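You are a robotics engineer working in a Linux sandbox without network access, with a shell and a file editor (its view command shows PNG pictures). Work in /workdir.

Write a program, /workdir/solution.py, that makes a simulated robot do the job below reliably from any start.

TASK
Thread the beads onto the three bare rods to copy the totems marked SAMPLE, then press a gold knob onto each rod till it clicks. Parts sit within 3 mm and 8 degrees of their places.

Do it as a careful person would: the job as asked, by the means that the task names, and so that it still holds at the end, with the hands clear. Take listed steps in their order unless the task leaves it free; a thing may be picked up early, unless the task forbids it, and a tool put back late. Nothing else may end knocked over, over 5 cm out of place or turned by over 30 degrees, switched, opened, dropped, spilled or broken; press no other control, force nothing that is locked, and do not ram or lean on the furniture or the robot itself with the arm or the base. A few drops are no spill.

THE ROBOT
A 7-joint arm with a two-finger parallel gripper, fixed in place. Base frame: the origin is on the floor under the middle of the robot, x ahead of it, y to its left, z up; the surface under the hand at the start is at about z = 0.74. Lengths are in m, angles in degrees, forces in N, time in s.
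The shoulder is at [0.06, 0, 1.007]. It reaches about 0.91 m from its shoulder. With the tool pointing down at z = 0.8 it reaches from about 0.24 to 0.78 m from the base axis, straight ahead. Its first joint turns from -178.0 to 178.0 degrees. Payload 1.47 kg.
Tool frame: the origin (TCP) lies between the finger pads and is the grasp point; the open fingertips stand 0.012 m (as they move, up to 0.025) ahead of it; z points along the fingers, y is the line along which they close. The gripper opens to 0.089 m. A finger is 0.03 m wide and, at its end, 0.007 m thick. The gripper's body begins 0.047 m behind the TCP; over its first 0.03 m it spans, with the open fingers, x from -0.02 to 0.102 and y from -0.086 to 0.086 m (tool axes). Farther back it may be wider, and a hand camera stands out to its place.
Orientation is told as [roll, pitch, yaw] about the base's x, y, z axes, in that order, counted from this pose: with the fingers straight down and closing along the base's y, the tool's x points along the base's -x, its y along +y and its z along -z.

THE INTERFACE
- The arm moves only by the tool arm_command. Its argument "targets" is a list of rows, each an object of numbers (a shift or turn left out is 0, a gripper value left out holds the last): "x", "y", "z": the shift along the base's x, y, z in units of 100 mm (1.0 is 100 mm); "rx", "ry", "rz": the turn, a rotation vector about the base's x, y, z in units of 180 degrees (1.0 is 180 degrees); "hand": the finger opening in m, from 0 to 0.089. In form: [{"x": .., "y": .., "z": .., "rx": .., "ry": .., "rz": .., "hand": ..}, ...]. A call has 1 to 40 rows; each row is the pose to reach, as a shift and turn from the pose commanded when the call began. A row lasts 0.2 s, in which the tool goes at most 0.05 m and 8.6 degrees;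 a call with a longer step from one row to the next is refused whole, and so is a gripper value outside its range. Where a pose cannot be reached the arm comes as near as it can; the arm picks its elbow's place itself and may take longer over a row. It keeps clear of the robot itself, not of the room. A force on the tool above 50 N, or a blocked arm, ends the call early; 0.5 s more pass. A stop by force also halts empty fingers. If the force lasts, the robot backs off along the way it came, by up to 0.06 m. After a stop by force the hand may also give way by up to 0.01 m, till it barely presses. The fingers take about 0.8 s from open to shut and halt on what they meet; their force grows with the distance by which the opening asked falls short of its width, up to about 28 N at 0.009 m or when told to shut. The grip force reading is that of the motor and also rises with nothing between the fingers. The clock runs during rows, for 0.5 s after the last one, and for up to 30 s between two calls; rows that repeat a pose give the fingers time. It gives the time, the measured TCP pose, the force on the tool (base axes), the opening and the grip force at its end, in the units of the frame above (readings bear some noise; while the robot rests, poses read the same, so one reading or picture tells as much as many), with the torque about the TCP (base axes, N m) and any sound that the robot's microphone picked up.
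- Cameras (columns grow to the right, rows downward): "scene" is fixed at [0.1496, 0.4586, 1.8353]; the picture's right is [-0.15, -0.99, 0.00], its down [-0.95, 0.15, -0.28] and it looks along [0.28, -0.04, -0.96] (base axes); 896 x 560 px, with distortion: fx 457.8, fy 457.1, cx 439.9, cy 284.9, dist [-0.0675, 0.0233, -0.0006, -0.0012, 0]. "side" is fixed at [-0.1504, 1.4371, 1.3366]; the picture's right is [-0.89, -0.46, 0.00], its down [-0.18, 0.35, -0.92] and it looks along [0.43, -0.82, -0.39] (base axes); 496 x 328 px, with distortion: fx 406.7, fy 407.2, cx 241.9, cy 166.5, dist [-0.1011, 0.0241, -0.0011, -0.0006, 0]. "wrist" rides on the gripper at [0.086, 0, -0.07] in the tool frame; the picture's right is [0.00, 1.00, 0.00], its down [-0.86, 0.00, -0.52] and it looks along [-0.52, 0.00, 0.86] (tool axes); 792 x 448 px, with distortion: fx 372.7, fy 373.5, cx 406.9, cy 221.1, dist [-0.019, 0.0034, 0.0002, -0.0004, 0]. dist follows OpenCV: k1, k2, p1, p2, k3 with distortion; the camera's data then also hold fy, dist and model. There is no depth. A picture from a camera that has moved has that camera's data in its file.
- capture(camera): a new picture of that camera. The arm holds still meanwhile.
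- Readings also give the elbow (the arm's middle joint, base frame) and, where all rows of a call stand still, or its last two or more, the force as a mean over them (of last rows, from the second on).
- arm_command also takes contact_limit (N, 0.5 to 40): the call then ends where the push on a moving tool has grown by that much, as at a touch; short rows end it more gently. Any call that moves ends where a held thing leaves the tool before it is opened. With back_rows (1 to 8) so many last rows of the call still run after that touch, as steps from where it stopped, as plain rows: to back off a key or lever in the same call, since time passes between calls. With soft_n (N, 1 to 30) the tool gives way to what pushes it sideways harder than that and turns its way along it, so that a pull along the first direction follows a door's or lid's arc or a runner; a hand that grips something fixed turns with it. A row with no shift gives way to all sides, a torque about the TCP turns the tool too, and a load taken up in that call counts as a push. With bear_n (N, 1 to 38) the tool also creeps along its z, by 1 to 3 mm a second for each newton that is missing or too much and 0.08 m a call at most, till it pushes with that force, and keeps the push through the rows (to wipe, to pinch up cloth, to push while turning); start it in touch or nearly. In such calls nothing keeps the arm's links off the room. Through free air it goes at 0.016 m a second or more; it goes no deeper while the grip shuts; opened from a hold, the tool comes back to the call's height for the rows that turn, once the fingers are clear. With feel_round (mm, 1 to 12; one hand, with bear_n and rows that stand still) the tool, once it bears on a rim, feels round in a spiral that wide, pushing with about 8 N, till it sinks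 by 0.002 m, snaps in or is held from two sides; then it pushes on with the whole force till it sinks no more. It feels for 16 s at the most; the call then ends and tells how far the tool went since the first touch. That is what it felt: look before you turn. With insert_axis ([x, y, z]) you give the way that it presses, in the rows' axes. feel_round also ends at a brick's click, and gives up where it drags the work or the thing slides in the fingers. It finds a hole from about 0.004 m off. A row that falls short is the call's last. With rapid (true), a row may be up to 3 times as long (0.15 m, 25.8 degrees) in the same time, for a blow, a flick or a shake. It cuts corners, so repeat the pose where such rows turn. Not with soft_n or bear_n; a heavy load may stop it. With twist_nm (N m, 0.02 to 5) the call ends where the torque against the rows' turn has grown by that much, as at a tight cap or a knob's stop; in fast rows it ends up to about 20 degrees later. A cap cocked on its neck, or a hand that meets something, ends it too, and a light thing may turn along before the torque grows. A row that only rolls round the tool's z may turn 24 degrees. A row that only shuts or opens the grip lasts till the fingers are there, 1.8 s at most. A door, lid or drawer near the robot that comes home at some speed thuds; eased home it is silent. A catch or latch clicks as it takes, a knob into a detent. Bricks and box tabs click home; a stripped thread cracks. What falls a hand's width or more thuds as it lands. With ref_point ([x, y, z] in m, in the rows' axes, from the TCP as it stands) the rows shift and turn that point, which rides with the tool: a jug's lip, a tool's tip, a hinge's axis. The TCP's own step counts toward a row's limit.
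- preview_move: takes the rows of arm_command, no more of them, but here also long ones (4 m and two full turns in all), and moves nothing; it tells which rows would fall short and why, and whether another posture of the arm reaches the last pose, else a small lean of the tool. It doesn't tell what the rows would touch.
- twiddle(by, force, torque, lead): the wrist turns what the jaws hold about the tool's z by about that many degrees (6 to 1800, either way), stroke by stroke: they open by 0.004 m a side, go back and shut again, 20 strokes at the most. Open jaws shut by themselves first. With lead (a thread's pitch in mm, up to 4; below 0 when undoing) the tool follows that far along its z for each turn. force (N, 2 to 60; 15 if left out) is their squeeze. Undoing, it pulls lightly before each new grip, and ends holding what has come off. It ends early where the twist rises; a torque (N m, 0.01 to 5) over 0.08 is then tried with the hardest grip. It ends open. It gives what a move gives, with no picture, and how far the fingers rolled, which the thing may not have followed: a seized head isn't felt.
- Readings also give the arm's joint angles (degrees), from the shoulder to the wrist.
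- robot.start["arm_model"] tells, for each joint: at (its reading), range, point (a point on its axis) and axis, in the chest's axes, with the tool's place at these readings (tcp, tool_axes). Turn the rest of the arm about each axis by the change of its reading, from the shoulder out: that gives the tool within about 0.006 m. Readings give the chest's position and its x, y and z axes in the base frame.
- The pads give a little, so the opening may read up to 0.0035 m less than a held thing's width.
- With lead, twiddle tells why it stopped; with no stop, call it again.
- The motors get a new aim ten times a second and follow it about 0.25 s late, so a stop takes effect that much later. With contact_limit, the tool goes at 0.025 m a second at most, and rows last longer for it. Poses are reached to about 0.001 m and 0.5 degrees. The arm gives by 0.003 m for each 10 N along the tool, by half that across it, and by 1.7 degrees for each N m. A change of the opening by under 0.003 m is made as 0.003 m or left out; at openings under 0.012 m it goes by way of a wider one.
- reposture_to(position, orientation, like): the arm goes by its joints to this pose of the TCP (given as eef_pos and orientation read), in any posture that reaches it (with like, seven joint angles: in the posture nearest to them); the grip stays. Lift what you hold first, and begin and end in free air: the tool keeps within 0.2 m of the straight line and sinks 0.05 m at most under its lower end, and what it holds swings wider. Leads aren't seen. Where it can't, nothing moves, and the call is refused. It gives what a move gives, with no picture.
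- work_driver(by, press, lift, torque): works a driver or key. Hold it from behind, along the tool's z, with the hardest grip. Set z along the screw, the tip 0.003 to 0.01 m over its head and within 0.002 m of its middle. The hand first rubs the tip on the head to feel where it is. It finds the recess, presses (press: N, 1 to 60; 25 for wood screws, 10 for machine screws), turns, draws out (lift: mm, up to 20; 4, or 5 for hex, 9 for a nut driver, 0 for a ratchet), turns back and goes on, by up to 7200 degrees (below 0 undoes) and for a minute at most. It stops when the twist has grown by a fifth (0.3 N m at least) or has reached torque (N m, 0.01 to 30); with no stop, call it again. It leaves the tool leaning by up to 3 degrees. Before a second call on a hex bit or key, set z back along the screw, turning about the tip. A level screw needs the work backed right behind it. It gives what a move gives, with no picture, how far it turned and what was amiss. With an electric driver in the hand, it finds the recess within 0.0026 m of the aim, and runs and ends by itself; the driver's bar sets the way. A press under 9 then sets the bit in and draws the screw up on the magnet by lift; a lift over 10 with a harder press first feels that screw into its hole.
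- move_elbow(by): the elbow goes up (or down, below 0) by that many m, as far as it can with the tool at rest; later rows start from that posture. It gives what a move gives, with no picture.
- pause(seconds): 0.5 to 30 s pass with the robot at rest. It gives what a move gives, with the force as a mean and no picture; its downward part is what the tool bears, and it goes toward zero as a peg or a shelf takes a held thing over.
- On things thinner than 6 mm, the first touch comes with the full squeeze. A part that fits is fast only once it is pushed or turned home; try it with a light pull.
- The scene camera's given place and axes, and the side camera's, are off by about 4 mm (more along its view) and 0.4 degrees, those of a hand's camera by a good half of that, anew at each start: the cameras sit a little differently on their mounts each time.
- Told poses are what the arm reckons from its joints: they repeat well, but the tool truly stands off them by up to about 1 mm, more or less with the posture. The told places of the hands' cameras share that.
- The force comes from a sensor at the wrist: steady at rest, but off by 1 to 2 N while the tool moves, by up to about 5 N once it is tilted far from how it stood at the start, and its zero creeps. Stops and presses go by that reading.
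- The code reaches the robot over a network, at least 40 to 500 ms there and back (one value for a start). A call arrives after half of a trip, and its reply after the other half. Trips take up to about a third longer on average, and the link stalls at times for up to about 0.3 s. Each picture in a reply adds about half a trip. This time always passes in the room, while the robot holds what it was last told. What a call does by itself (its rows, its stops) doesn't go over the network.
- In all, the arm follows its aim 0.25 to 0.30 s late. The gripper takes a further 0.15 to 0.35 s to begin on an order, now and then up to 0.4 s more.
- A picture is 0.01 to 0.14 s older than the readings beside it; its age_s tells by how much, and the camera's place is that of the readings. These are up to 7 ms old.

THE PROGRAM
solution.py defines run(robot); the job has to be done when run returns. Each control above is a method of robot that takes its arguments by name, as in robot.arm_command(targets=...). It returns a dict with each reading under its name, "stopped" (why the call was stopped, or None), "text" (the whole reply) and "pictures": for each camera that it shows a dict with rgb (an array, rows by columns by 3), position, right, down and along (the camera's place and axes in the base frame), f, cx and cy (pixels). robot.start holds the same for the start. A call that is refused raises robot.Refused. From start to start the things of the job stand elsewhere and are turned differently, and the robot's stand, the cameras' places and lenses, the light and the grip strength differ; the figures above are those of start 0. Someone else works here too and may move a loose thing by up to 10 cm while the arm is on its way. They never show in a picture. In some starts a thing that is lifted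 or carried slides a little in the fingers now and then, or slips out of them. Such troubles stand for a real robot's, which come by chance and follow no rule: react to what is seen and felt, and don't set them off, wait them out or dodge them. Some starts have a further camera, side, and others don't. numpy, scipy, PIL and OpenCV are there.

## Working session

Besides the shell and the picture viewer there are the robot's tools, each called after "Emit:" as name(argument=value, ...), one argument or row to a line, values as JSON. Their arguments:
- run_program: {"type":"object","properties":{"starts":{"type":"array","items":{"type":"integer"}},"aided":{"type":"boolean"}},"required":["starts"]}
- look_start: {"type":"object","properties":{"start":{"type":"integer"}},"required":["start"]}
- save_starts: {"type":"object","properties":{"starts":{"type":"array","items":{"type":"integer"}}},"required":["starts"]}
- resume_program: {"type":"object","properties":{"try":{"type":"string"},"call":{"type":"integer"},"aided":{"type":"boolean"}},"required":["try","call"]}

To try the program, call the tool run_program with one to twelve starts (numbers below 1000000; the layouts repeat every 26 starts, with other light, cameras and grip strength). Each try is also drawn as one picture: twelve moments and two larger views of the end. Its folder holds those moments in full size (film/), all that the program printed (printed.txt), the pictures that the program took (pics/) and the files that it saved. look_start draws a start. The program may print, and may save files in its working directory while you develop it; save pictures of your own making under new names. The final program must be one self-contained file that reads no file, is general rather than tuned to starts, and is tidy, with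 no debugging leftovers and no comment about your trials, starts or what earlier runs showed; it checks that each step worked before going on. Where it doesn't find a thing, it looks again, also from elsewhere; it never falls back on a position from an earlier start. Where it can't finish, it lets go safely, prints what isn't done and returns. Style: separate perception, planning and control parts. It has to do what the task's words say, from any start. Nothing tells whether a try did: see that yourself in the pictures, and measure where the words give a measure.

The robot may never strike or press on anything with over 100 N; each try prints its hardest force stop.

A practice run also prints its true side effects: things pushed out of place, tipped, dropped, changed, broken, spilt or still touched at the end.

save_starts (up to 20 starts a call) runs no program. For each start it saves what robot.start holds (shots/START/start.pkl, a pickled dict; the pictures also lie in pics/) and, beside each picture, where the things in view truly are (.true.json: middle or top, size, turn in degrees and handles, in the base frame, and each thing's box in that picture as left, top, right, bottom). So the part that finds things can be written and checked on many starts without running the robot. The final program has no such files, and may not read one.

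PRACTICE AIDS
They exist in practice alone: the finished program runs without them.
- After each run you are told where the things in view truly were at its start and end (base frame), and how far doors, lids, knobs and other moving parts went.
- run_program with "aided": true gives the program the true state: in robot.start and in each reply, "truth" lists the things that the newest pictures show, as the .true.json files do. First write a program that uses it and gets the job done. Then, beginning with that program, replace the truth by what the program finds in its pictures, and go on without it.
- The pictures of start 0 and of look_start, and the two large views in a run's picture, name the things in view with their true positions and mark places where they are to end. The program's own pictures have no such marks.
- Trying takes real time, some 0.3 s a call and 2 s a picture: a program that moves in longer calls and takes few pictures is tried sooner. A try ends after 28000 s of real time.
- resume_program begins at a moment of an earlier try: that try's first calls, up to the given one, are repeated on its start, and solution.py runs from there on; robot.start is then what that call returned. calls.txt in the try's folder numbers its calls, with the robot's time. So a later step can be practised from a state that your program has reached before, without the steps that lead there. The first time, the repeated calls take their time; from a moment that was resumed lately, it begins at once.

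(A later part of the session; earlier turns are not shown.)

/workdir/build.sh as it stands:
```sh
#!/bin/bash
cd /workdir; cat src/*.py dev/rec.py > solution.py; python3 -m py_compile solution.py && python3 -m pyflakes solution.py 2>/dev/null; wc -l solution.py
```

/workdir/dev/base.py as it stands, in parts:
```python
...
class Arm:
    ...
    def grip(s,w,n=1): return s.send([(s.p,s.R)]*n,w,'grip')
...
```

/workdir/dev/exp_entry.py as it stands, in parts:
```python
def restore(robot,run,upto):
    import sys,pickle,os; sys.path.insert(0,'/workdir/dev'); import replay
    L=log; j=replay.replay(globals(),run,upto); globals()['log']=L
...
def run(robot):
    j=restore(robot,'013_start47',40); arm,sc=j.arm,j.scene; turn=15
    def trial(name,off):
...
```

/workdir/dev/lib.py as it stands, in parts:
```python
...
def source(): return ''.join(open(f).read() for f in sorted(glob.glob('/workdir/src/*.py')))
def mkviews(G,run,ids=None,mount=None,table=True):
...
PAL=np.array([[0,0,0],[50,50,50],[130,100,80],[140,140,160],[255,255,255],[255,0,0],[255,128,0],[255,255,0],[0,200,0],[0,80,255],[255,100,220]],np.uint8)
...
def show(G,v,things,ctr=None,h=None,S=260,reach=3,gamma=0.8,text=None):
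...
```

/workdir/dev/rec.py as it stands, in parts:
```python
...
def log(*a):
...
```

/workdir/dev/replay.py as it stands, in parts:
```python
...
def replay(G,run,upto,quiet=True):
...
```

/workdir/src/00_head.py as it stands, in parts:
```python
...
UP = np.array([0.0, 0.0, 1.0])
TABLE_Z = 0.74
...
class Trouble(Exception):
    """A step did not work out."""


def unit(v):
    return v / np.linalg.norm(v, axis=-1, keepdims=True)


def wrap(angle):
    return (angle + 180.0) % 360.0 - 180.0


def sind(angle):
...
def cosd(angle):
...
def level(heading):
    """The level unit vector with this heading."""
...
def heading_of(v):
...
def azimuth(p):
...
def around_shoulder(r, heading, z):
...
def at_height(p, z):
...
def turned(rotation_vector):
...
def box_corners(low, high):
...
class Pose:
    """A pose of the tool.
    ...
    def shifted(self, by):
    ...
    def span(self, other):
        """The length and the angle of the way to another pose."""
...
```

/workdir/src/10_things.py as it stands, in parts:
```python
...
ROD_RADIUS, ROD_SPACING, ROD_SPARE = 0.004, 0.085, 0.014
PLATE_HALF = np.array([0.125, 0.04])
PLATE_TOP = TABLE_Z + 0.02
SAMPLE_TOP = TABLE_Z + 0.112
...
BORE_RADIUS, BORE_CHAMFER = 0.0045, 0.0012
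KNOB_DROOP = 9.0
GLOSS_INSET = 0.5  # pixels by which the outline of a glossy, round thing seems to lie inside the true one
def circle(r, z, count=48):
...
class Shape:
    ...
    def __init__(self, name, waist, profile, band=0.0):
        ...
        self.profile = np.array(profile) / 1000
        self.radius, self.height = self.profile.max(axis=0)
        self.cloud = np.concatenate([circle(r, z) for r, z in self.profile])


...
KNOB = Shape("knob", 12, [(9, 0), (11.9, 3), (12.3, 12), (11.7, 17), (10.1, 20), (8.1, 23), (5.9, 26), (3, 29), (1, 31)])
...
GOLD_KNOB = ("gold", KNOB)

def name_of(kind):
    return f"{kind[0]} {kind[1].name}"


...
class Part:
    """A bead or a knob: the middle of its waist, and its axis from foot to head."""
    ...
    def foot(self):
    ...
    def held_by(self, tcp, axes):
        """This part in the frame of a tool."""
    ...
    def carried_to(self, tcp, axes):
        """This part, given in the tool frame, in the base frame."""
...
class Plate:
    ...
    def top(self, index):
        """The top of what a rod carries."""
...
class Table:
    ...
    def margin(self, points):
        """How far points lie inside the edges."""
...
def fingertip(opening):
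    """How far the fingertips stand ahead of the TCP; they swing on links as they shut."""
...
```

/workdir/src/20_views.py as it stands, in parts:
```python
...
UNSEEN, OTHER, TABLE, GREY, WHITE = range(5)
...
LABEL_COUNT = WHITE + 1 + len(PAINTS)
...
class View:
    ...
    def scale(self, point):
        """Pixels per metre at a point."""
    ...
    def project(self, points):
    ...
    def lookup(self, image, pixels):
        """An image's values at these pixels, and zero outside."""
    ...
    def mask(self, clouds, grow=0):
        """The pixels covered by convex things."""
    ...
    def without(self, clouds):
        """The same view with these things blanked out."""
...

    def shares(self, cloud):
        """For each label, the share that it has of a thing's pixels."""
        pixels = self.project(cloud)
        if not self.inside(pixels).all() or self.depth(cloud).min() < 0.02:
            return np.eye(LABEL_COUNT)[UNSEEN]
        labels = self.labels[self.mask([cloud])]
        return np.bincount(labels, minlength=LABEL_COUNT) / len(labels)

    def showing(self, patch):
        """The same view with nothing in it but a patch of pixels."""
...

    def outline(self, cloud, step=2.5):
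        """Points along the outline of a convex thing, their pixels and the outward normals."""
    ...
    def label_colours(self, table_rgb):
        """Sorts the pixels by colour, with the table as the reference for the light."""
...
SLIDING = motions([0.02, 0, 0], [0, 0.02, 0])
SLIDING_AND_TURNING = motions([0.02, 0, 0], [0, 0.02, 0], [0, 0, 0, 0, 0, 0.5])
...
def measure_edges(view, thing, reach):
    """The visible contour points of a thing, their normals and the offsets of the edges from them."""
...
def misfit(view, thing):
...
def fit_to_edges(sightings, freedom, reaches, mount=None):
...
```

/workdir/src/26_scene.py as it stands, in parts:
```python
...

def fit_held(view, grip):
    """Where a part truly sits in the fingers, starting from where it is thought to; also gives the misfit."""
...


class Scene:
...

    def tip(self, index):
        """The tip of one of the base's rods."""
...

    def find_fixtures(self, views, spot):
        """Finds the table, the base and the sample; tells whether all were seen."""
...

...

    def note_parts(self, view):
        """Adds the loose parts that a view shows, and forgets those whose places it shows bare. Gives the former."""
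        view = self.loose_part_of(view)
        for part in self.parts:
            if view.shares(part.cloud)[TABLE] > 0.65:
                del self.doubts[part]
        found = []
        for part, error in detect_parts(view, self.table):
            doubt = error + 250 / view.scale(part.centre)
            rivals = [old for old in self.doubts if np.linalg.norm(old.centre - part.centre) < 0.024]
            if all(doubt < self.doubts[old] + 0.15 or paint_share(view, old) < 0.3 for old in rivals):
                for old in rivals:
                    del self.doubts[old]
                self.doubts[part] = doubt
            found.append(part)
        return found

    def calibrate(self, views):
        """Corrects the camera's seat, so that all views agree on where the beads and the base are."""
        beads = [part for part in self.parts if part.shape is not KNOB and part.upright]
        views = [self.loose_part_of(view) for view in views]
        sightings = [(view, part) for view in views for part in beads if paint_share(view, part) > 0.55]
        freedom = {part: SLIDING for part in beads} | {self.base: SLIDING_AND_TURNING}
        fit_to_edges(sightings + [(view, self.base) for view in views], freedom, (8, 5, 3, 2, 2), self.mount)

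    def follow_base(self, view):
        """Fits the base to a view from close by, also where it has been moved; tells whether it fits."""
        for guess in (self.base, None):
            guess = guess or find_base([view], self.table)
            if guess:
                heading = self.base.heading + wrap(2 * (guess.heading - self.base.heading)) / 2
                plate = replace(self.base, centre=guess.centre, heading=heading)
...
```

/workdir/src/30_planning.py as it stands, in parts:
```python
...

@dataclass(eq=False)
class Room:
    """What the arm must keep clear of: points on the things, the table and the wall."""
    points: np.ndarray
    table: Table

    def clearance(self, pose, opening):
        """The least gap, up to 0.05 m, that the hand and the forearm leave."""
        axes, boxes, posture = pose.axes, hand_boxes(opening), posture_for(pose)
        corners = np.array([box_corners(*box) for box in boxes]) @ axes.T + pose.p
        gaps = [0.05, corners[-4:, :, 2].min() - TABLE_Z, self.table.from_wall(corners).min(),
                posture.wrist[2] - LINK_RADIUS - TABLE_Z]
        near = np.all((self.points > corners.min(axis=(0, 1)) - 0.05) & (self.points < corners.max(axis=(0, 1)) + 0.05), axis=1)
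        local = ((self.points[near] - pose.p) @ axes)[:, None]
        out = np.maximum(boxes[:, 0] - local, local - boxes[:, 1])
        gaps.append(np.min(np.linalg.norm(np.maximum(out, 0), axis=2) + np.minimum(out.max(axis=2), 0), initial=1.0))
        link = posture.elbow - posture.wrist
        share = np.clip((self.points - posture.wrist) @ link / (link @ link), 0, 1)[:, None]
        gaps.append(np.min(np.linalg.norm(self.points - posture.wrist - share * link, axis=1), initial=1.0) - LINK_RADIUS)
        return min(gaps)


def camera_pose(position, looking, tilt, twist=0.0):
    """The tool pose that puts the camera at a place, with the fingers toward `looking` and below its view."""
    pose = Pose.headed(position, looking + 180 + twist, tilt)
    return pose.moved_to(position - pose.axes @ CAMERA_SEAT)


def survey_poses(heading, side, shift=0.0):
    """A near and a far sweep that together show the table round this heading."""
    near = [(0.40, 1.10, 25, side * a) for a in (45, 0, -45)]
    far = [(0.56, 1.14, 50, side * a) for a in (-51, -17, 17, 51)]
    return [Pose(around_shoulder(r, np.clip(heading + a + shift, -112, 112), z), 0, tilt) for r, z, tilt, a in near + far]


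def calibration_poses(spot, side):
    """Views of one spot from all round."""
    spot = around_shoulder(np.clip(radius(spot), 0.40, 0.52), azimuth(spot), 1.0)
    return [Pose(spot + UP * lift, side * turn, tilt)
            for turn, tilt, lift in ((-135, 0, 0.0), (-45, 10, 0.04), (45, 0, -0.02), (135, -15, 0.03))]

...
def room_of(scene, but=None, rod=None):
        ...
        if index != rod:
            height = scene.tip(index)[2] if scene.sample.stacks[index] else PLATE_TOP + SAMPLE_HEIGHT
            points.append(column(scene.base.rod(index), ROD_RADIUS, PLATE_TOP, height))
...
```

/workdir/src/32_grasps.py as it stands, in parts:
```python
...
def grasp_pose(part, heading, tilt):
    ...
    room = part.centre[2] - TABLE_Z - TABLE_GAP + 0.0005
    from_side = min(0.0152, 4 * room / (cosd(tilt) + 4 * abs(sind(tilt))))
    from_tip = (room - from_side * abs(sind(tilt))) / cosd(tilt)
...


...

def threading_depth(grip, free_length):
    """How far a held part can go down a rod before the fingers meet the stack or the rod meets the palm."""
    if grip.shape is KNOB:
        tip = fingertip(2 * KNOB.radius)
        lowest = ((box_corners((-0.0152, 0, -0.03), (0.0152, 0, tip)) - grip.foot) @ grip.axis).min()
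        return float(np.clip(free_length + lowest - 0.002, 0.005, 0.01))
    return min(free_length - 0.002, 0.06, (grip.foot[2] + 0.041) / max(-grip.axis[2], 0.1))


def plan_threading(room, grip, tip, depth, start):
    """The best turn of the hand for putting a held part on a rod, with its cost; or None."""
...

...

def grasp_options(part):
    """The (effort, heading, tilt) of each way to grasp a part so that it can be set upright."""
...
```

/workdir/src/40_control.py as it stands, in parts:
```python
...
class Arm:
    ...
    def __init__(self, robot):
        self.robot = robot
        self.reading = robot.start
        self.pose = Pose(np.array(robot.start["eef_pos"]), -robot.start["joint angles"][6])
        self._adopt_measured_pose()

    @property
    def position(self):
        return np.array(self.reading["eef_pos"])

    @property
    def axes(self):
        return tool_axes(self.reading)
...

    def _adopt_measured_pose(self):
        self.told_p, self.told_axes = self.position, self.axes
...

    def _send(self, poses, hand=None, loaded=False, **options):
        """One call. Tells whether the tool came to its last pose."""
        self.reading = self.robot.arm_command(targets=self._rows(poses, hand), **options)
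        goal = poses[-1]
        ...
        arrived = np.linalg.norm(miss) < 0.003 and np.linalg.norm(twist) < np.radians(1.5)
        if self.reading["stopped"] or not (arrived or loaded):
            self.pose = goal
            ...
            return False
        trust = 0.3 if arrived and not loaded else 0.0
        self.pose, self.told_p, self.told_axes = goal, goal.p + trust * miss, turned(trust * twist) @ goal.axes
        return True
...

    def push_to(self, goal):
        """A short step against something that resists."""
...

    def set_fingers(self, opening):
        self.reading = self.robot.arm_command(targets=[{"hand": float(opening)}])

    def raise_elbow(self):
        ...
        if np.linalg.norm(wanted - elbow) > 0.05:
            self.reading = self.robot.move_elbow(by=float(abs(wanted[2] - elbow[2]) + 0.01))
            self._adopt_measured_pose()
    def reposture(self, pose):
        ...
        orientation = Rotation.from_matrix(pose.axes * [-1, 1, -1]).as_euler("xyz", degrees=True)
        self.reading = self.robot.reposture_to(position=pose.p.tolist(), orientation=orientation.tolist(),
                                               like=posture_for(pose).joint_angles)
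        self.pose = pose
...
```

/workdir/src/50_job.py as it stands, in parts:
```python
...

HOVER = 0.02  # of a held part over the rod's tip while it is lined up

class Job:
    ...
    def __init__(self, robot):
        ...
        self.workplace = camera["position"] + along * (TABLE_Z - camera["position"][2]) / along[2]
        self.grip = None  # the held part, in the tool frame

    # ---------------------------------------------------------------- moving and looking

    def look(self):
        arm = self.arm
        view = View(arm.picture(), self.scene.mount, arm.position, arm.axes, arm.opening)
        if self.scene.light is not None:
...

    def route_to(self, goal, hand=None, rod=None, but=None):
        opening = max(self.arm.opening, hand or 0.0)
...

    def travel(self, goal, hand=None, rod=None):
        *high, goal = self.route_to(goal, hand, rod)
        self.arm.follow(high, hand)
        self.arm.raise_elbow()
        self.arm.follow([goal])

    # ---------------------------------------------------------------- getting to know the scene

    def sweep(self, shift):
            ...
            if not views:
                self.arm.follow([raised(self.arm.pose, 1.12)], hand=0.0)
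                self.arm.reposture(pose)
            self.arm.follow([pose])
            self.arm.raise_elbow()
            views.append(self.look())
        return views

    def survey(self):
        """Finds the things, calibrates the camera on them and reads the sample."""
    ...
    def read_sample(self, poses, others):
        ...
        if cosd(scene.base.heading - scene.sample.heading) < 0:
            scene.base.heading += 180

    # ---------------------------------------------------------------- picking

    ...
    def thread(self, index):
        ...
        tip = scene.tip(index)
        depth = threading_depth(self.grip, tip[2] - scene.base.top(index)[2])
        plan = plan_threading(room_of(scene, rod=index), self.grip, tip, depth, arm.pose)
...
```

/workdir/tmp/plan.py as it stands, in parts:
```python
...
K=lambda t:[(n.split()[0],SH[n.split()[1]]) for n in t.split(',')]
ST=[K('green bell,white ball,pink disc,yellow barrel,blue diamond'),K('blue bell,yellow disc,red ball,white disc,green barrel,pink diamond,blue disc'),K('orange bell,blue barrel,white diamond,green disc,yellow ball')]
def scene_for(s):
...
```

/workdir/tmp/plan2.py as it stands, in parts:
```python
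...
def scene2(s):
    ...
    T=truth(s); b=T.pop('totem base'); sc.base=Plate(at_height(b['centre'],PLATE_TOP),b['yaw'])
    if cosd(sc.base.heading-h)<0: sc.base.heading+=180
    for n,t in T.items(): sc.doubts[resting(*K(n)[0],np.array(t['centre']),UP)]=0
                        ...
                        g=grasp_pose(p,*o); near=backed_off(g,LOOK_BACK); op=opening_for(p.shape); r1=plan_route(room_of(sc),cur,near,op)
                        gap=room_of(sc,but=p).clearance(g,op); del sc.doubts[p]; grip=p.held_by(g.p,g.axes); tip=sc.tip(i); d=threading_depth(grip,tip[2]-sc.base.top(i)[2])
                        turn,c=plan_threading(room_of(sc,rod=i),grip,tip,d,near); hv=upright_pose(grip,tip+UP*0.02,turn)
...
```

View /workdir/tmp/v.png

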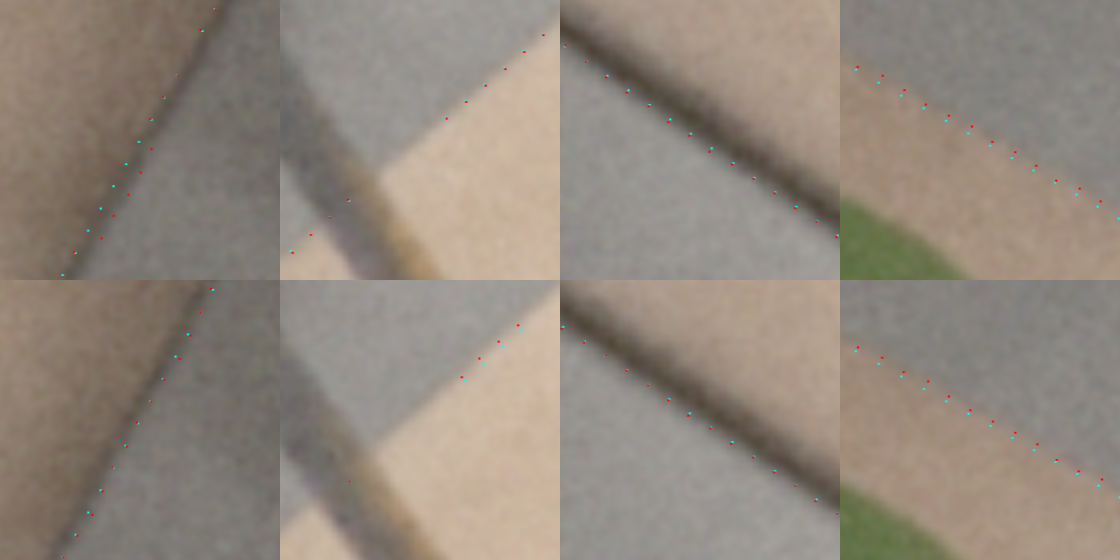

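```bash
cd /workdir && python3 - <<'EOF'
s=open('src/10_things.py').read()
a=s.index('@dataclass(eq=False)\nclass Plate'); b=s.index('@dataclass(eq=False)\nclass Table')
s=s[:a]+'''@dataclass(eq=False)
class Plate:
    """A plate with three rods in a row: the middle of its top face, the row's heading, and what each rod carries."""
    centre: np.ndarray
    heading: float
    stacks: list = field(default_factory=lambda: [[], [], []])  # (colour, shape) from the bottom up
    rod_lengths: tuple = (0.0, 0.0, 0.0)  # zero while unknown

    def rod(self, index):
        return self.centre + (index - 1) * ROD_SPACING * level(self.heading)

    def tip(self, index):
        return self.rod(index) + UP * self.rod_lengths[index]

    def free_length(self, index):
        return self.rod_lengths[index] - height_of(self.stacks[index])

    def parts(self, index):
        stack = self.stacks[index]
        return [Part(colour, shape, self.rod(index) + UP * (height_of(stack[:i]) + shape.waist))
                for i, (colour, shape) in enumerate(stack)]

    def place(self, points):
        return points @ np.array([level(self.heading), level(self.heading + 90), UP]) + self.centre

    def nudge(self, shift, turn):
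        self.centre, self.heading = self.centre + shift, self.heading + np.degrees(turn[2])

    def contours(self, view, reach):
        """The outlines of the beads and rods and the edges of the top face, as far as they aren't covered."""
        bodies = [(part.cloud, GLOSS_INSET) for index in range(3) for part in self.parts(index)]
        bodies += [(np.concatenate([circle(ROD_RADIUS, -z, 16) for z in np.linspace(0.001, self.free_length(index), 9)])
                    + self.tip(index), 0.0) for index in range(3) if self.free_length(index) > 0.005]
        bodies.sort(key=lambda body: -body[0][:, 2].mean())
        corners = self.place(np.c_[np.array([[1, 1], [-1, 1], [-1, -1], [1, -1]]) * PLATE_HALF, np.full(4, -PLATE_BEVEL)])
        rim = np.concatenate([np.linspace(a, b, 12, endpoint=False) for a, b in zip(corners, np.roll(corners, -1, 0))])
        found, covered = [], np.zeros(view.size[::-1], np.uint8)
        for cloud, inset in bodies + [(rim, 0.0)]:
            points, pixels, normals = view.outline(cloud, step=4.0)
            bare = view.lookup(covered | view.near_paint if cloud is rim else covered, pixels) == 0
            found.append((points[bare], pixels[bare], normals[bare], inset))
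            cv2.fillConvexPoly(covered, np.int32(pixels + 3 * normals), 1)
        return found


'''+s[b:]
s=s.replace('''def name_of(kind):''','''def height_of(stack):
    return sum(shape.height for _, shape in stack)


def name_of(kind):''')
s=s.replace("PLATE_TOP = TABLE_Z + 0.02","PLATE_TOP, PLATE_BEVEL = TABLE_Z + 0.02, 0.0013")
open('src/10_things.py','w').write(s)
s=open('src/26_scene.py').read()
a=s.index('    def tip(self'); b=s.index('    def find_fixtures')
s=s[:a]+s[b:]
open('src/26_scene.py','w').write(s)
import re
for f in ('src/30_planning.py','src/32_grasps.py','src/50_job.py','dev/exp_entry.py','tmp/plan2.py'):
    s=open(f).read()
    s=s.replace("scene.tip(index)[2] if scene.sample.stacks[index] else PLATE_TOP + SAMPLE_HEIGHT","PLATE_TOP + (scene.base.rod_lengths[index] or SAMPLE_HEIGHT)")
    s=s.replace("tip[2] - scene.base.top(index)[2]","scene.base.free_length(index)").replace("scene.tip(","scene.base.tip(").replace("sc.tip(","sc.base.tip(").replace("tip[2]-sc.base.top(i)[2]","sc.base.free_length(i)")
    s=s.replace('''            scene.base.heading += 180
''','''            scene.base.heading += 180
        scene.base.rod_lengths = tuple(height_of(stack) + ROD_SPARE for stack in scene.sample.stacks)
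''').replace("    if cosd(sc.base.heading-h)<0","    sc.base.rod_lengths=(.134,.158,.134)\n    if cosd(sc.base.heading-h)<0")
    open(f,'w').write(s)
EOF
cat > tmp/t.py <<'EOF'
import sys; sys.path.insert(0,'/workdir/dev')
from replay import *
exec(source()); G=globals()
j=replay(G,'013_start47',40); sc=j.scene; print(sc.mount); V=mkviews(G,'014_start47',range(0,12,3),mount=sc.mount); ims=[]
for PLATE_BEVEL in (0.0007,0.0013,0.002):
  for i,v in enumerate(V):
    v.label_colours(sc.light); j.grip,e=fit_held(v,j.grip); h=j.grip.carried_to(v.tcp,v.tool_axes); w=v.without([h.cloud]); sc.follow_base(w); b=sc.base
    P,N,O=measure_edges(w,b,3); L=(P-b.centre)@np.array([level(b.heading),level(b.heading+90),UP]).T; rod=L[:,2]>0.01
    out=[np.nanmedian(O[rod&(np.abs(L[:,0]-k*.085)<.01)&(N[:,0]*sg>0.5)]) for k in (-1,0,1) for sg in (1,-1)]
    print(PLATE_BEVEL,i,(b.centre[:2]-[.48,.05])*1000,'rods',np.round(out,2),'ends',np.round([np.nanmedian(O[m]) for m in (L[:,0]<-.1249,L[:,0]>.1249,L[:,1]<-.0399,L[:,1]>.0399)],2),round(misfit(w,b),2))
V=mkviews(G,'013_start47',[18,19],mount=sc.mount); p=[p for p in sc.parts if name_of(p.kind)=='white ball'][0]
for v in V:
    v.label_colours(sc.light); c=v.project(p.centre); ims+=[show(G,v,[p],S=280,ctr=c,h=70),crop(PAL[v.labels],*c,70,280)]
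    print([(name_of(q.kind),round(e,2)) for q,e in detect_parts(sc.loose_part_of(v),sc.table)],v.shares(p.cloud).round(2))
sheet(ims,4)
EOF
python3 tmp/t.py
```

```text
[-0.0006 -0.0006  0.0013  0.0029 -0.0046 -0.0017]
0.0007 0 [ 1.7404 -0.1579] rods [-0.15  0.09 -0.21 -0.65 -0.28 -0.38] ends [-0.98 -0.07 -0.67 -0.22] 0.5
0.0007 1 [ 1.9282 -0.3329] rods [-0.38  0.13 -0.06 -0.62 -0.24 -0.38] ends [-0.82 -0.11 -0.73 -0.13] 0.47
0.0007 2 [ 1.7369 -0.5253] rods [-0.26  0.35 -0.05 -0.53 -0.26 -0.39] ends [-1.03  0.01 -0.77 -0.18] 0.5
0.0007 3 [ 0.7918 -1.2418] rods [-0.23  0.06 -0.07 -0.58 -0.25 -0.36] ends [ 0.18  0.2  -0.62 -0.25] 0.48
0.0013 0 [ 1.5949 -0.4988] rods [-0.51  0.42 -0.19 -0.55 -0.25 -0.37] ends [-0.69  0.17 -0.52 -0.12] 0.48
0.0013 1 [ 1.8475 -0.4737] rods [-0.51  0.25 -0.03 -0.59 -0.23 -0.39] ends [-0.6   0.33 -0.53 -0.13] 0.45
0.0013 2 [ 1.6141 -0.7801] rods [-0.41  0.61 -0.05 -0.5  -0.26 -0.36] ends [-0.64  0.31 -0.52 -0.14] 0.46
0.0013 3 [ 0.7081 -1.3475] rods [-0.28  0.15 -0.05 -0.59 -0.21 -0.37] ends [-0.6   0.65 -0.38 -0.22] 0.47
0.002 0 [ 1.4806 -0.7061] rods [-0.71  0.62 -0.16 -0.51 -0.2  -0.47] ends [-0.4   0.62 -0.29 -0.08] 0.47
0.002 1 [ 1.7453 -0.6198] rods [-0.56  0.39  0.04 -0.63 -0.19 -0.41] ends [-0.48  0.83 -0.24 -0.14] 0.44
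0.002 2 [ 1.5111 -0.955 ] rods [-0.52  0.8  -0.02 -0.53 -0.19 -0.39] ends [-0.43  0.75 -0.25 -0.1 ] 0.45
0.002 3 [ 0.5576 -1.6077] rods [-0.48  0.45 -0.03 -0.62 -0.16 -0.4 ] ends [-0.39  1.21 -0.16 -0.11] 0.48
[('white diamond', 0.25), ('white ball', 0.22), ('red disc', 0.4), ('orange bell', 0.3), ('green barrel', 0.45), ('blue bell', 0.29), ('blue diamond', 0.21)] [0.   0.13 0.28 0.   0.59 0.   0.   0.   0.   0.   0.  ]
[('orange bell', 0.43), ('blue diamond', 0.26)] [0.   0.18 0.7  0.   0.1  0.   0.01 0.01 0.   0.   0.  ]
```

View /workdir/tmp/v.png

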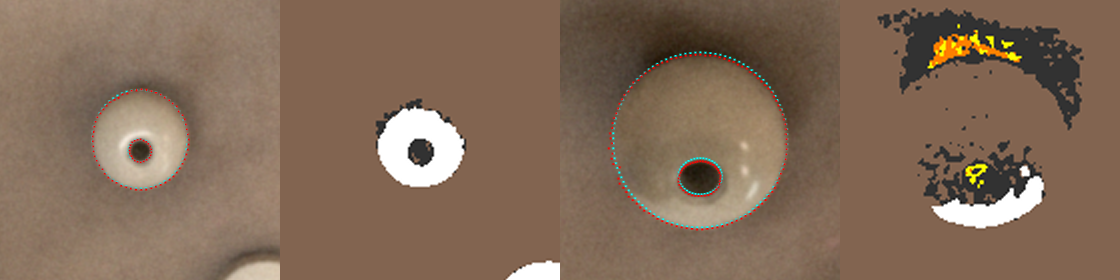

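```bash
cd /workdir && sed -i 's/TABLE_Z + 0.02, 0.0013/TABLE_Z + 0.02, 0.001/' src/10_things.py && python3 - <<'EOF'
s=open('src/20_views.py').read()
a=s.index('    def shares(self'); b=s.index('    def showing(self')
s=s[:a]+'''    def shares(self, cloud):
        """For each label, its share of a thing's visible pixels; all zero if little of the thing can be seen."""
        counts = np.bincount(self.labels[self.mask([cloud])], minlength=LABEL_COUNT)
        counts[UNSEEN] = 0
        whole = cv2.contourArea(cv2.convexHull(np.float32(self.project(cloud))))
        return counts / max(counts.sum(), 1) * (self.depth(cloud).min() > 0.02 and counts.sum() > 0.4 * whole)

'''+s[b:]
open('src/20_views.py','w').write(s)

s=open('src/10_things.py').read()
s=s.replace('''    def nudge(self, shift, turn):
        self.centre, self.heading =''','''    @property
    def corners(self):
        return self.place(np.c_[np.array([[1, 1], [-1, 1], [-1, -1], [1, -1]]) * PLATE_HALF, np.full(4, -PLATE_BEVEL)])

    def nudge(self, shift, turn):
        self.centre, self.heading =''')
s=s.replace('''        corners = self.place(np.c_[np.array([[1, 1], [-1, 1], [-1, -1], [1, -1]]) * PLATE_HALF, np.full(4, -PLATE_BEVEL)])
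        rim = np.concatenate([np.linspace(a, b, 12, endpoint=False) for a, b in zip(corners, np.roll(corners, -1, 0))])''','''        rim = np.concatenate([np.linspace(a, b, 12, endpoint=False) for a, b in zip(self.corners, np.roll(self.corners, -1, 0))])''')
open('src/10_things.py','w').write(s)

s=open('src/26_scene.py').read()
a=s.index('    def note_parts(self'); b=s.index('    def calibrate(self')
s=s[:a]+'''    def note_parts(self, view):
        """Adds the loose parts that a view shows, and forgets those whose places it shows bare."""
        view = self.loose_part_of(view)
        for part in self.parts:
            if view.shares(part.cloud)[TABLE] > 0.65 and not refitted(view, part):
                del self.doubts[part]
        for part, error in detect_parts(view, self.table):
            doubt = error + 250 / view.scale(part.centre)
            rivals = [old for old in self.doubts if np.linalg.norm(old.centre - part.centre) < 0.024]
            if all(doubt < self.doubts[old] + 0.15 or paint_share(view, old) < 0.3 for old in rivals):
                for old in rivals:
                    del self.doubts[old]
                self.doubts[part] = doubt

    def update(self, view):
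        """Takes in a new view. Tells whether the base is still known."""
        known = view.shares(self.base.corners)[TABLE] < 0.2 or self.follow_base(view)
        self.note_parts(view)
        return known

    def confirm(self, view, part):
        """A part as a view from close by shows it, or None if it isn't about there."""
        for old in self.parts:
            if old.kind == part.kind and np.linalg.norm(old.centre - part.centre) < 0.012:
                new = refitted(view, old)
                if new:
                    self.doubts[new] = self.doubts.pop(old)
                return new
        return None

'''+s[b:]
s=s.replace('''def fit_held(''','''def refitted(view, part):
    """A part fitted to the edges about its place, or None if they don't bear it out."""
    new = copy.copy(part)
    reach = max(4, round(0.004 * view.scale(part.centre)))
    fit_to_edges([(view, new)], {new: SLIDING / 4 if part.upright else SLIDING_AND_TURNING / 4}, (reach, 4, 2, 2))
    return new if misfit(view, new) < 0.8 else None


def shows(view, part):
    return paint_share(view, part) > 0.45 or refitted(view, part) is not None


def fit_held(''')
open('src/26_scene.py','w').write(s)

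s=open('src/32_grasps.py').read()
s=s.replace("from_side = min(0.0152, 4 * room / (cosd(tilt) + 4 * abs(sind(tilt))))","from_side = min(0.0152, 3 * room / (cosd(tilt) + 3 * abs(sind(tilt))))")
a=s.index('def threading_depth'); b=s.index('def plan_threading')
s=s[:a]+'''def threading_depth(grip, free_length):
    """How far a held part can go down a rod before the fingers meet the stack or the rod meets the palm."""
    pad = box_corners((-0.0152, 0, -0.01), (0.0152, 0, fingertip(2 * grip.shape.radius)))
    to_stack = free_length - 0.002 + min(((pad - grip.foot) @ grip.axis).min(), 0)
    to_palm = (grip.foot[2] + 0.041) / max(-grip.axis[2], 0.1)
    return float(np.clip(min(to_stack, to_palm), 0.006, SOCKET_DEPTH - 0.002 if grip.shape is KNOB else 0.06))


'''+s[b:]
a=s.index('def grasp_options'); 
s=s[:a]+'''@dataclass
class Grasp:
    """A way to grasp a part: the hand's heading, counted from the part's own, and its tilt."""
    aslant: float
    tilt: float

    def pose(self, part):
        own = azimuth(part.centre) if part.upright else heading_of(-part.axis)
        return grasp_pose(part, own + self.aslant, self.tilt)

    def grip(self, part):
        """The part in the tool frame, with its head toward the hand if either end may be the head."""
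        pose = self.pose(part)
        grip = part.held_by(pose.p, pose.axes)
        return replace(grip, axis=-grip.axis) if part.shape.reversible and grip.axis[2] > 0 else grip


def standing_grasps():
    return [(abs(tilt) / 20 + (tilt < 0) / 4, Grasp(turn, tilt))
            for tilt in (0, 10, -10, 15, 20, -18, 25, 30, 35, 42) for turn in TURNS]


def plan_grasp(scene, part, index, start):
    """The best grasp for taking a part to a rod, or None."""
    table_room, rod_room = room_of(scene, but=part), room_of(scene, but=part, rod=index)
    tip, onward = scene.base.tip(index), {}

    def judge(grasp):
        grip = grasp.grip(part)
        lean = round(np.degrees(np.arctan2(grip.axis[0], -grip.axis[2])))
        if lean not in onward:
            depth = threading_depth(grip, scene.base.free_length(index))
            onward[lean] = plan_threading(rod_room, grip, tip, depth, Pose(tip)) if abs(lean) < 75 else None
        if not onward[lean]:
            return np.inf
        return onward[lean][1] + grasp_hazard(table_room, grasp.pose(part), opening_for(part.shape))

    options = standing_grasps() if part.upright else [
        (abs(tilt - 48) / 20, Grasp(aslant, tilt)) for tilt in (54, 48, 42, 36, 30, 20, 10) for aslant in (0, 180)]
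    return cheapest([(effort + effort_of(grasp.pose(part), start), grasp) for effort, grasp in options], judge)


def plan_lifting(scene, part, start):
    """The best grasp for just shifting a part, or None."""
    room = room_of(scene, but=part)
    options = standing_grasps() if part.upright else [
        (abs(tilt) / 20 + abs(aslant) / 8, Grasp(end + aslant, tilt))
        for tilt in (0, 10, -10, 20, -18, 28, 35, 42) for end in (0, 180) for aslant in (0, 15, -15, 30, -30, 45, -45)]
    return cheapest([(effort + effort_of(grasp.pose(part), start), grasp) for effort, grasp in options],
                    lambda grasp: grasp_hazard(room, grasp.pose(part), opening_for(part.shape)))


def plan_put_down(scene, grip, tilt, index, start):
    """A pose that sets a held part down on a free spot from where it can be taken to a rod, or None."""
    room = room_of(scene)
    options = []
    for r in (0.36, 0.42, 0.48, 0.54):
        for heading in azimuth(scene.table.centre) + np.arange(-70, 71, 7):
            spot = around_shoulder(r, heading, TABLE_Z)
            free = min(np.linalg.norm((room.points - spot)[:, :2], axis=1).min(), scene.table.margin(spot), 0.12)
            if free > 0.045:
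                effort = 2 * np.linalg.norm(spot - at_height(start.p, TABLE_Z)) + 20 * (0.12 - free)
                options += [(effort + abs(turn - start.turn) / 300, Pose(spot, turn, tilt)) for turn in (-105, -75, 75, 105)]
    for _, pose in sorted(options, key=lambda option: option[0])[:60]:
        pose = pose.shifted(UP * (TABLE_Z - grip.carried_to(pose.p, pose.axes).cloud[:, 2].min()))
        part = grip.carried_to(pose.p, pose.axes)
        if grasp_hazard(room, pose, opening_for(grip.shape)) < 0.5 and (index is None or plan_grasp(scene, part, index, pose)):
            return pose
    return None


def pressing_pose(top, turn, tilt):
    """The pose that has the middle of the shut fingertips at a place."""
    pose = Pose(top, turn, tilt)
    return pose.shifted(-fingertip(0.0) * pose.axes[:, 2])


def plan_pressing(room, top, start):
    """The most upright (turn, tilt) for pressing down on a place, or None."""
    return cheapest([(tilt / 3 + effort_of(Pose(top, turn), start), (turn, tilt)) for tilt in range(0, 41, 4) for turn in TURNS],
                    lambda option: hazard(room, [pressing_pose(top + UP * z, *option) for z in (-0.012, 0.03)], 0.0))
'''
open('src/32_grasps.py','w').write(s)

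s=open('src/10_things.py').read()
s=s.replace('''        self.radius, self.height = self.profile.max(axis=0)
''','''        self.radius, self.height = self.profile.max(axis=0)
        self.reversible = abs(2 * self.waist - self.height) < 1e-4
''').replace("KNOB_DROOP = 9.0","KNOB_DROOP, SOCKET_DEPTH = 9.0, 0.0113  # the rod's way into a knob before the catch")
open('src/10_things.py','w').write(s)

s=open('src/40_control.py').read()
s=s.replace('''        self.reading = robot.start
''','''        self.reading, self.sounds = robot.start, ""
''').replace('''    def _adopt_measured_pose(self):''','''    def _note(self, reading):
        self.reading = reading
        self.sounds += str(reading.get("heard", ""))

    def _adopt_measured_pose(self):''')
s=s.replace("self.reading = self.robot.arm_command(targets=self._rows(poses, hand), **options)","self._note(self.robot.arm_command(targets=self._rows(poses, hand), **options))")
s=s.replace('''self.reading = self.robot.arm_command(targets=[{"hand": float(opening)}])''','''self._note(self.robot.arm_command(targets=[{"hand": float(opening)}]))''')
s=s.replace("self.reading = self.robot.move_elbow(by=float(abs(wanted[2] - elbow[2]) + 0.01))","self._note(self.robot.move_elbow(by=float(abs(wanted[2] - elbow[2]) + 0.01)))\n            log('ELBOW', np.linalg.norm(wanted - elbow), np.linalg.norm(wanted - self.reading['elbow']), self.reading['joint angles'][2])")
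s=s.replace('''        self.reading = self.robot.reposture_to(position=pose.p.tolist(), orientation=orientation.tolist(),
                                               like=posture_for(pose).joint_angles)''','''        self._note(self.robot.reposture_to(position=pose.p.tolist(), orientation=orientation.tolist(),
                                           like=posture_for(pose).joint_angles))''')
a=s.index('    def push_to'); b=s.index('    def set_fingers')
s=s[:a]+s[b:]
s=s.replace("hand=None, loaded=False, **options","hand=None, **options").replace("not (arrived or loaded)","not arrived").replace('''        trust = 0.3 if arrived and not loaded else 0.0
        self.pose, self.told_p, self.told_axes = goal, goal.p + trust * miss, turned(trust * twist) @ goal.axes''','''        self.pose, self.told_p, self.told_axes = goal, goal.p + 0.2 * miss, turned(0.2 * twist) @ goal.axes''')
open('src/40_control.py','w').write(s)

s=open('src/50_job.py').read()
s=s.replace("HOVER = 0.02 ","HOVER = 0.03 ")
a=s.index('    # ---------------------------------------------------------------- picking')
s=s[:a]+'''    def search(self, kind):
        """A loose part of this kind; where none is known, the table is looked over again."""
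        for shift in (None, 0, 17, -17):
            if shift is not None:
                log("SEARCH", name_of(kind), shift)
                for view in self.sweep(shift):
                    self.scene.update(view)
            parts = [part for part in self.scene.parts if part.kind == kind]
            if parts:
                return min(parts, key=self.scene.doubts.get)
        raise Hopeless(f"no loose {name_of(kind)} was found")

    # ---------------------------------------------------------------- taking and setting down

    def check_on(self, part):
        """Looks at a part and what is round it, and gives the part as it lies now."""
        view = self.look()
        if not self.scene.update(view):
            self.find_base_again()
            raise Trouble("the base has been moved")
        seen = self.scene.confirm(view, part)
        if not seen:
            raise Trouble(f"the {name_of(part.kind)} is not where it was")
        return seen

    def find_base_again(self):
        views = self.sweep(0)
        if not self.scene.follow_base(*views):
            raise Trouble("the base was not found again")

    def pick(self, part, grasp):
        arm, name, opening = self.arm, name_of(part.kind), opening_for(part.shape)
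        log("pick", name, part.centre, "turn", grasp.pose(part).turn, "tilt", grasp.tilt)
        *high, _ = self.route_to(backed_off(grasp.pose(part), LOOK_BACK), opening)
        arm.follow(high, opening)
        arm.raise_elbow()
        for by in (LOOK_BACK, 0.036):
            part = self.check_on(part)
            pose = grasp.pose(part)
            if grasp_hazard(room_of(self.scene, but=part), pose, opening) == np.inf:
                raise Trouble(f"something is in the way at the {name}")
            arm.follow([backed_off(pose, by)])
        if not arm.feel_to(pose, 8.0) and np.linalg.norm(arm.position - pose.p) > 0.003:
            raise Trouble(f"the fingers met something on their way to the {name}")
        arm.set_fingers(0.0)
        log("gripped", part.centre, arm.opening, arm.force)
        self.grip = replace(grasp.grip(part), centre=(part.centre - arm.position) @ arm.axes * [1, 0, 1])
        del self.scene.doubts[part]
        if abs(arm.opening + 0.0004 - 2 * part.shape.radius) > 0.0022 and abs(wrap(2 * grasp.aslant)) * (not part.upright) < 1:
            self.let_go()
            raise Trouble(f"the fingers missed the {name}")
        arm.follow([backed_off(pose, LOOK_BACK)])

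    def let_go(self):
        self.arm.set_fingers(max(opening_for(self.grip.shape), self.arm.opening + 0.01))
        self.grip = None

    def put_down(self, index=None):
        """Sets the held part on a free spot of the table, from where it can be taken to a rod."""
        arm, grip = self.arm, self.grip
        pose = plan_put_down(self.scene, grip, self.tilt_at_pick, index, arm.pose)
        if not pose:
            raise Trouble("there is no free spot to set the part down")
        log("put down", pose.p, "turn", pose.turn, "tilt", pose.tilt)
        self.travel(backed_off(pose, LOOK_BACK))
        arm.follow([backed_off(pose, 0.02)])
        arm.feel_to(pose, 5.0)
        self.scene.doubts[grip.carried_to(arm.position, arm.axes)] = 2.0
        self.let_go()
        arm.follow([backed_off(pose, LOOK_BACK)])

    def fetch(self, kind, index):
        """Takes up a part so that it can go onto a rod. Where it lies awkwardly, it is shifted first."""
        for _ in range(3):
            part = self.search(kind)
            direct = plan_grasp(self.scene, part, index, self.arm.pose)
            grasp = direct or plan_lifting(self.scene, part, self.arm.pose)
            if not grasp:
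                break
            self.tilt_at_pick = grasp.tilt
            self.pick(part, grasp)
            if direct:
                return
            self.put_down(index)
        raise Trouble(f"there is no way to grasp the {name_of(kind)}")

    # ---------------------------------------------------------------- threading and pressing

    def line_up(self, index):
        """Holds the part over a rod and looks where both truly are. Gives the hand's turn and the depth to go."""
        arm, scene = self.arm, self.scene
        for _ in range(4):
            depth = threading_depth(self.grip, scene.base.free_length(index))
            plan = plan_threading(room_of(scene, rod=index), self.grip, scene.base.tip(index), depth, arm.pose)
            if not plan:
                raise BadGrip("the part can't be brought onto the rod as it is held")
            hover = upright_pose(self.grip, scene.base.tip(index) + UP * HOVER, plan[0])
            self.travel(hover, rod=index)
            view = self.look()
            self.grip, error = fit_held(view, self.grip)
            if error > 1.1:
                raise BadGrip("the part has turned in the fingers")
            if not scene.follow_base(view.without([self.grip.carried_to(view.tcp, view.tool_axes).cloud])):
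                self.find_base_again()
                continue
            length, angle = hover.span(upright_pose(self.grip, scene.base.tip(index) + UP * HOVER, plan[0]))
            log("line up", index, "turn", plan[0], "tilt", hover.tilt, "depth", depth, "fit", error, "off", length * 1000, angle)
            if length < 0.006 and angle < 6:
                return plan[0], threading_depth(self.grip, scene.base.free_length(index))
        raise Trouble("the part could not be lined up with the rod")

    def thread(self, index):
        """Lowers the held part onto a rod and lets it go. A touch at the tip tells which way the hole lies."""
        arm, base = self.arm, self.scene.base
        aside = np.zeros(3)
        for _ in range(5):
            turn, depth = self.line_up(index)
            tip = self.scene.base.tip(index) + aside
            arm.follow([upright_pose(self.grip, tip + UP * 0.004, turn)])
            unloaded = arm.force
            arrived = arm.feel_to(upright_pose(self.grip, tip - UP * depth, turn), 13.0)
            sunk = tip[2] - self.grip.carried_to(arm.position, arm.axes).foot[2]
            log("sunk", arrived, sunk * 1000, (arm.force - unloaded) @ np.array([level(arm.pose.heading), level(arm.pose.heading + 90), UP]).T)
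            if sunk > min(depth - 0.0015, 0.009):
                break
            push = at_height(arm.force - unloaded, 0)
            aside = aside + 0.0009 * push / max(np.linalg.norm(push), 0.6)
            arm.follow([arm.pose.shifted(UP * HOVER)])
        else:
            raise BadGrip("the part does not go onto the rod")
        self.let_go()
        arm.follow([arm.pose.shifted(UP * (sunk + 0.045))])

    def is_on_rod(self, kind, index, view):
        """Tells whether a view shows a part on top of a stack, and notes it if so."""
        stacks = [stack + [kind] * (i == index) for i, stack in enumerate(self.scene.base.stacks)]
        base = replace(self.scene.base, stacks=stacks)
        log("on the rod", paint_share(view, base.parts(index)[-1]), misfit(view, base.parts(index)[-1]))
        if shows(view, base.parts(index)[-1]):
            self.scene.base = base
        return self.scene.base is base

    def look_at_rod(self, index):
        """A view of the base from over a rod."""
        top = self.scene.base.tip(index) + UP * 0.05
        option = plan_pressing(room_of(self.scene), top, self.arm.pose)
        if not option:
            raise Trouble("the rod is out of reach")
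        self.travel(pressing_pose(top, *option), hand=0.06)
        view = self.look()
        if not self.scene.follow_base(view):
            self.find_base_again()
        self.scene.note_parts(view)
        return view

    def put_on(self, kind, index):
        """Gets a part of this kind onto a rod."""
        for _ in range(7):
            handled = self.grip is not None
            try:
                if not self.grip:
                    self.fetch(kind, index)
                handled = True
                self.thread(index)
                if self.is_on_rod(kind, index, self.look()):
                    return
            except Hopeless:
                raise
            except Trouble as trouble:
                log("TROUBLE", trouble)
                self.recover(trouble, index)
            if handled and not self.grip and self.is_on_rod(kind, index, self.look_at_rod(index)):
                return
        raise Trouble(f"the {name_of(kind)} could not be put on its rod")

    def recover(self, trouble, index):
        arm = self.arm
        if self.grip and arm.opening < 2 * self.grip.shape.radius - 0.012:
            log("LOST", arm.position)
            self.let_go()
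        arm.follow([backed_off(arm.pose, 0.05)])
        if self.grip and isinstance(trouble, BadGrip):
            self.put_down(index)

    def press(self, index):
        """Presses a knob down with the shut fingertips till it clicks."""
        arm, scene = self.arm, self.scene
        for force in (22.0, 28.0, 34.0):
            top = scene.base.tip(index) + UP * (KNOB.height - SOCKET_DEPTH)
            option = plan_pressing(room_of(scene, rod=index), top, arm.pose)
            if not option:
                raise Trouble("the knob is out of reach")
            self.travel(pressing_pose(top + UP * HOVER, *option), hand=0.0, rod=index)
            scene.follow_base(self.look())
            top = scene.base.tip(index) + UP * (KNOB.height - SOCKET_DEPTH)
            arm.follow([pressing_pose(top + UP * 0.012, *option)])
            arm.sounds = ""
            touched = not arm.feel_to(pressing_pose(top - UP * 0.008, *option), 4.0, step=0.003)
            log("press", option, touched, (arm.position + fingertip(0.0) * arm.axes[:, 2] - top) * 1000, arm.force)
            if touched:
                arm.feel_to(arm.pose.shifted(giving_way(arm.axes, -1.4 * force * UP) - UP * 0.003), force, step=0.002)
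            log("pressed", (arm.position + fingertip(0.0) * arm.axes[:, 2] - top) * 1000, arm.force, arm.sounds)
            arm.follow([pressing_pose(top + UP * HOVER, *option)])
            if "snap" in arm.sounds or "click" in arm.sounds:
                return
        raise Trouble("the knob did not click")

    def run(self):
        self.survey()
        for index, totem in enumerate(self.scene.sample.stacks):
            for kind in totem:
                self.put_on(kind, index)
        for index in range(3):
            self.put_on(GOLD_KNOB, index)
            self.press(index)
        self.arm.follow([raised(self.arm.pose, 1.08)])


def run(robot):
    Job(robot).run()
'''
s=s.replace('''    def travel(self, goal, hand=None, rod=None):
        *high, goal = self.route_to(goal, hand, rod)
        self.arm.follow(high, hand)
        self.arm.raise_elbow()
        self.arm.follow([goal])
''','''    def travel(self, goal, hand=None, rod=None):
        length, angle = self.arm.pose.span(goal)
        if length > 0.012 or angle > 10:
            self.arm.follow(self.route_to(goal, hand, rod)[:-1], hand)
            self.arm.raise_elbow()
        self.arm.follow([goal], hand)
''')
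s=s.replace('''        self.grip = None  # the held part, in the tool frame
''','''        self.grip = None  # the held part, in the tool frame
        self.tilt_at_pick = 0.0
''')
s=s.replace('''                self.arm.follow([raised(self.arm.pose, 1.12)], hand=0.0)
                self.arm.reposture(pose)
            self.arm.follow([pose])
            self.arm.raise_elbow()
            views.append(self.look())
        return views
''','''                self.arm.follow([raised(self.arm.pose, 1.12)], hand=0.0)
                self.arm.reposture(pose)
            self.arm.follow([pose])
            self.arm.raise_elbow()
            view = self.look()
            views.append(view.without([self.grip.carried_to(view.tcp, view.tool_axes).cloud]) if self.grip else view)
        return views
''').replace("view.without([self.grip.carried_to(view.tcp, view.tool_axes).cloud]) if self.grip else view)","self.past_grip(view))").replace("scene.follow_base(view.without([self.grip.carried_to(view.tcp, view.tool_axes).cloud]))","scene.follow_base(self.past_grip(view))")
s=s.replace('''    def route_to(self''','''    def past_grip(self, view):
        """A view without the held part."""
        return view.without([self.grip.carried_to(view.tcp, view.tool_axes).cloud]) if self.grip else view

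    def route_to(self''').replace("arm, base = self.arm, self.scene.base\n        aside","arm = self.arm\n        aside")
open('src/50_job.py','w').write(s)

s=open('src/00_head.py').read()
s=s.replace('''    """A step did not work out."""
''','''    """A step did not work out."""


class BadGrip(Trouble):
    """The held part has to be grasped anew."""


class Hopeless(Trouble):
    """Trying again won't help."""
''')
open('src/00_head.py','w').write(s)
s=open('src/26_scene.py').read()
a=s.index('    def follow_base(self')
s=s[:a]+'''    def follow_base(self, *views):
        """Fits the base to new views, also where it has been moved; tells whether it fits."""
        for guess in (self.base, None):
            guess = guess or find_base(views, self.table)
            if guess:
                heading = self.base.heading + wrap(2 * (guess.heading - self.base.heading)) / 2
                plate = replace(self.base, centre=guess.centre, heading=heading)
                fit_to_edges([(view, plate) for view in views], {plate: SLIDING_AND_TURNING / 4}, (6, 4, 3, 3))
                log("base", (plate.centre - self.base.centre)[:2] * 1000, min(misfit(view, plate) for view in views))
                if min(misfit(view, plate) for view in views) < 1.0:
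                    self.base = plate
                    return True
        return False
'''
open('src/26_scene.py','w').write(s)
s=open('src/32_grasps.py').read()
s+='''

def giving_way(axes, force):
    """By how much the arm must be told to go into something to push on it with this force."""
    return axes @ (np.array([0.00015, 0.00015, 0.0003]) * (force @ axes))
'''
open('src/32_grasps.py','w').write(s)
EOF
./build.sh
```

```text
1723 solution.py
```

Emit:
run_program(
  starts=[47],
)

```text
start 47: the program crashed; ended at 917 s after 534 calls; force stops 0; side effects: none; picture: runs/015_start47/film.png
truly, at the start (base frame, m): totem base middle [0.48, 0.05, 0.829], turned -90.0 degrees; green bell bead middle [0.341, 0.067, 0.752], turned -14.0 degrees; white ball bead middle [0.406, -0.146, 0.756], turned -45.0 degrees; pink disc bead middle [0.308, -0.013, 0.746], turned -117.0 degrees; yellow barrel bead middle [0.56, -0.045, 0.754], turned -125.0 degrees; blue diamond bead middle [0.398, -0.026, 0.752], turned 9.0 degrees; blue bell bead middle [0.328, 0.309, 0.752], turned -37.0 degrees; yellow disc bead middle [0.806, -0.16, 0.746], turned -79.0 degrees; red ball bead middle [0.495, 0.318, 0.756], turned -48.0 degrees; white disc bead middle [0.321, 0.455, 0.746], turned 133.0 degrees; green barrel bead middle [0.39, 0.166, 0.754], turned -172.0 degrees; pink diamond bead middle [0.543, -0.23, 0.752], turned -75.0 degrees; blue disc bead middle [0.691, -0.153, 0.746], turned -21.0 degrees; orange bell bead middle [0.273, -0.242, 0.752], turned -99.0 degrees; blue barrel bead middle [0.392, 0.508, 0.754], turned -89.0 degrees; white diamond bead middle [0.313, -0.167, 0.752], turned -80.0 degrees
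truly, at the end (base frame, m): totem base middle [0.481, 0.05, 0.829], turned -90.0 degrees; green bell bead middle [0.481, 0.135, 0.772], turned 2.0 degrees; white ball bead middle [0.481, 0.135, 0.8], turned 2.0 degrees; pink disc bead middle [0.482, 0.135, 0.822], turned -86.0 degrees; yellow barrel bead middle [0.482, 0.135, 0.842], turned -104.0 degrees; blue diamond bead middle [0.481, 0.135, 0.868], turned 76.0 degrees; blue bell bead middle [0.481, 0.05, 0.772], turned -76.0 degrees; yellow disc bead middle [0.481, 0.05, 0.79], turned -59.0 degrees; red ball bead middle [0.481, 0.051, 0.812], turned -75.0 degrees; white disc bead middle [0.481, 0.051, 0.834], turned 85.0 degrees; green barrel bead middle [0.481, 0.05, 0.854], turned 170.0 degrees; pink diamond bead middle [0.48, 0.05, 0.88], turned -44.0 degrees; blue disc bead middle [0.481, 0.05, 0.898], turned -2.0 degrees; orange bell bead middle [0.48, -0.035, 0.772], turned -102.0 degrees; blue barrel bead middle [0.48, -0.035, 0.798], turned 168.0 degrees; white diamond bead middle [0.481, -0.035, 0.824], turned -97.0 degrees
Traceback (most recent call last):
  File "solution.py", line 1723, in run
    np.set_printoptions(suppress=True); _R.append(Recorder(robot)); _run(_R[0])
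                                                                    ~~~~^^^^^^^
  File "solution.py", line 1697, in run
    Job(robot).run()
    ~~~~~~~~~~~~~~^^
  File "solution.py", line 1692, in run
    self.press(index)
    ~~~~~~~~~~^^^^^^^
  File "solution.py", line 1680, in press
    arm.follow([pressing_pose(top + UP * HOVER, *option)])
    ~~~~~~~~~~^^^^^^^^^^^^^^^^^^^^^^^^^^^^^^^^^^^^^^^^^^^^
  File "solution.py", line 1355, in follow
    raise Trouble(self.reading["stopped"] or "the arm fell short of its goal")
<run_path>.Trouble: the arm fell short of its goal
```

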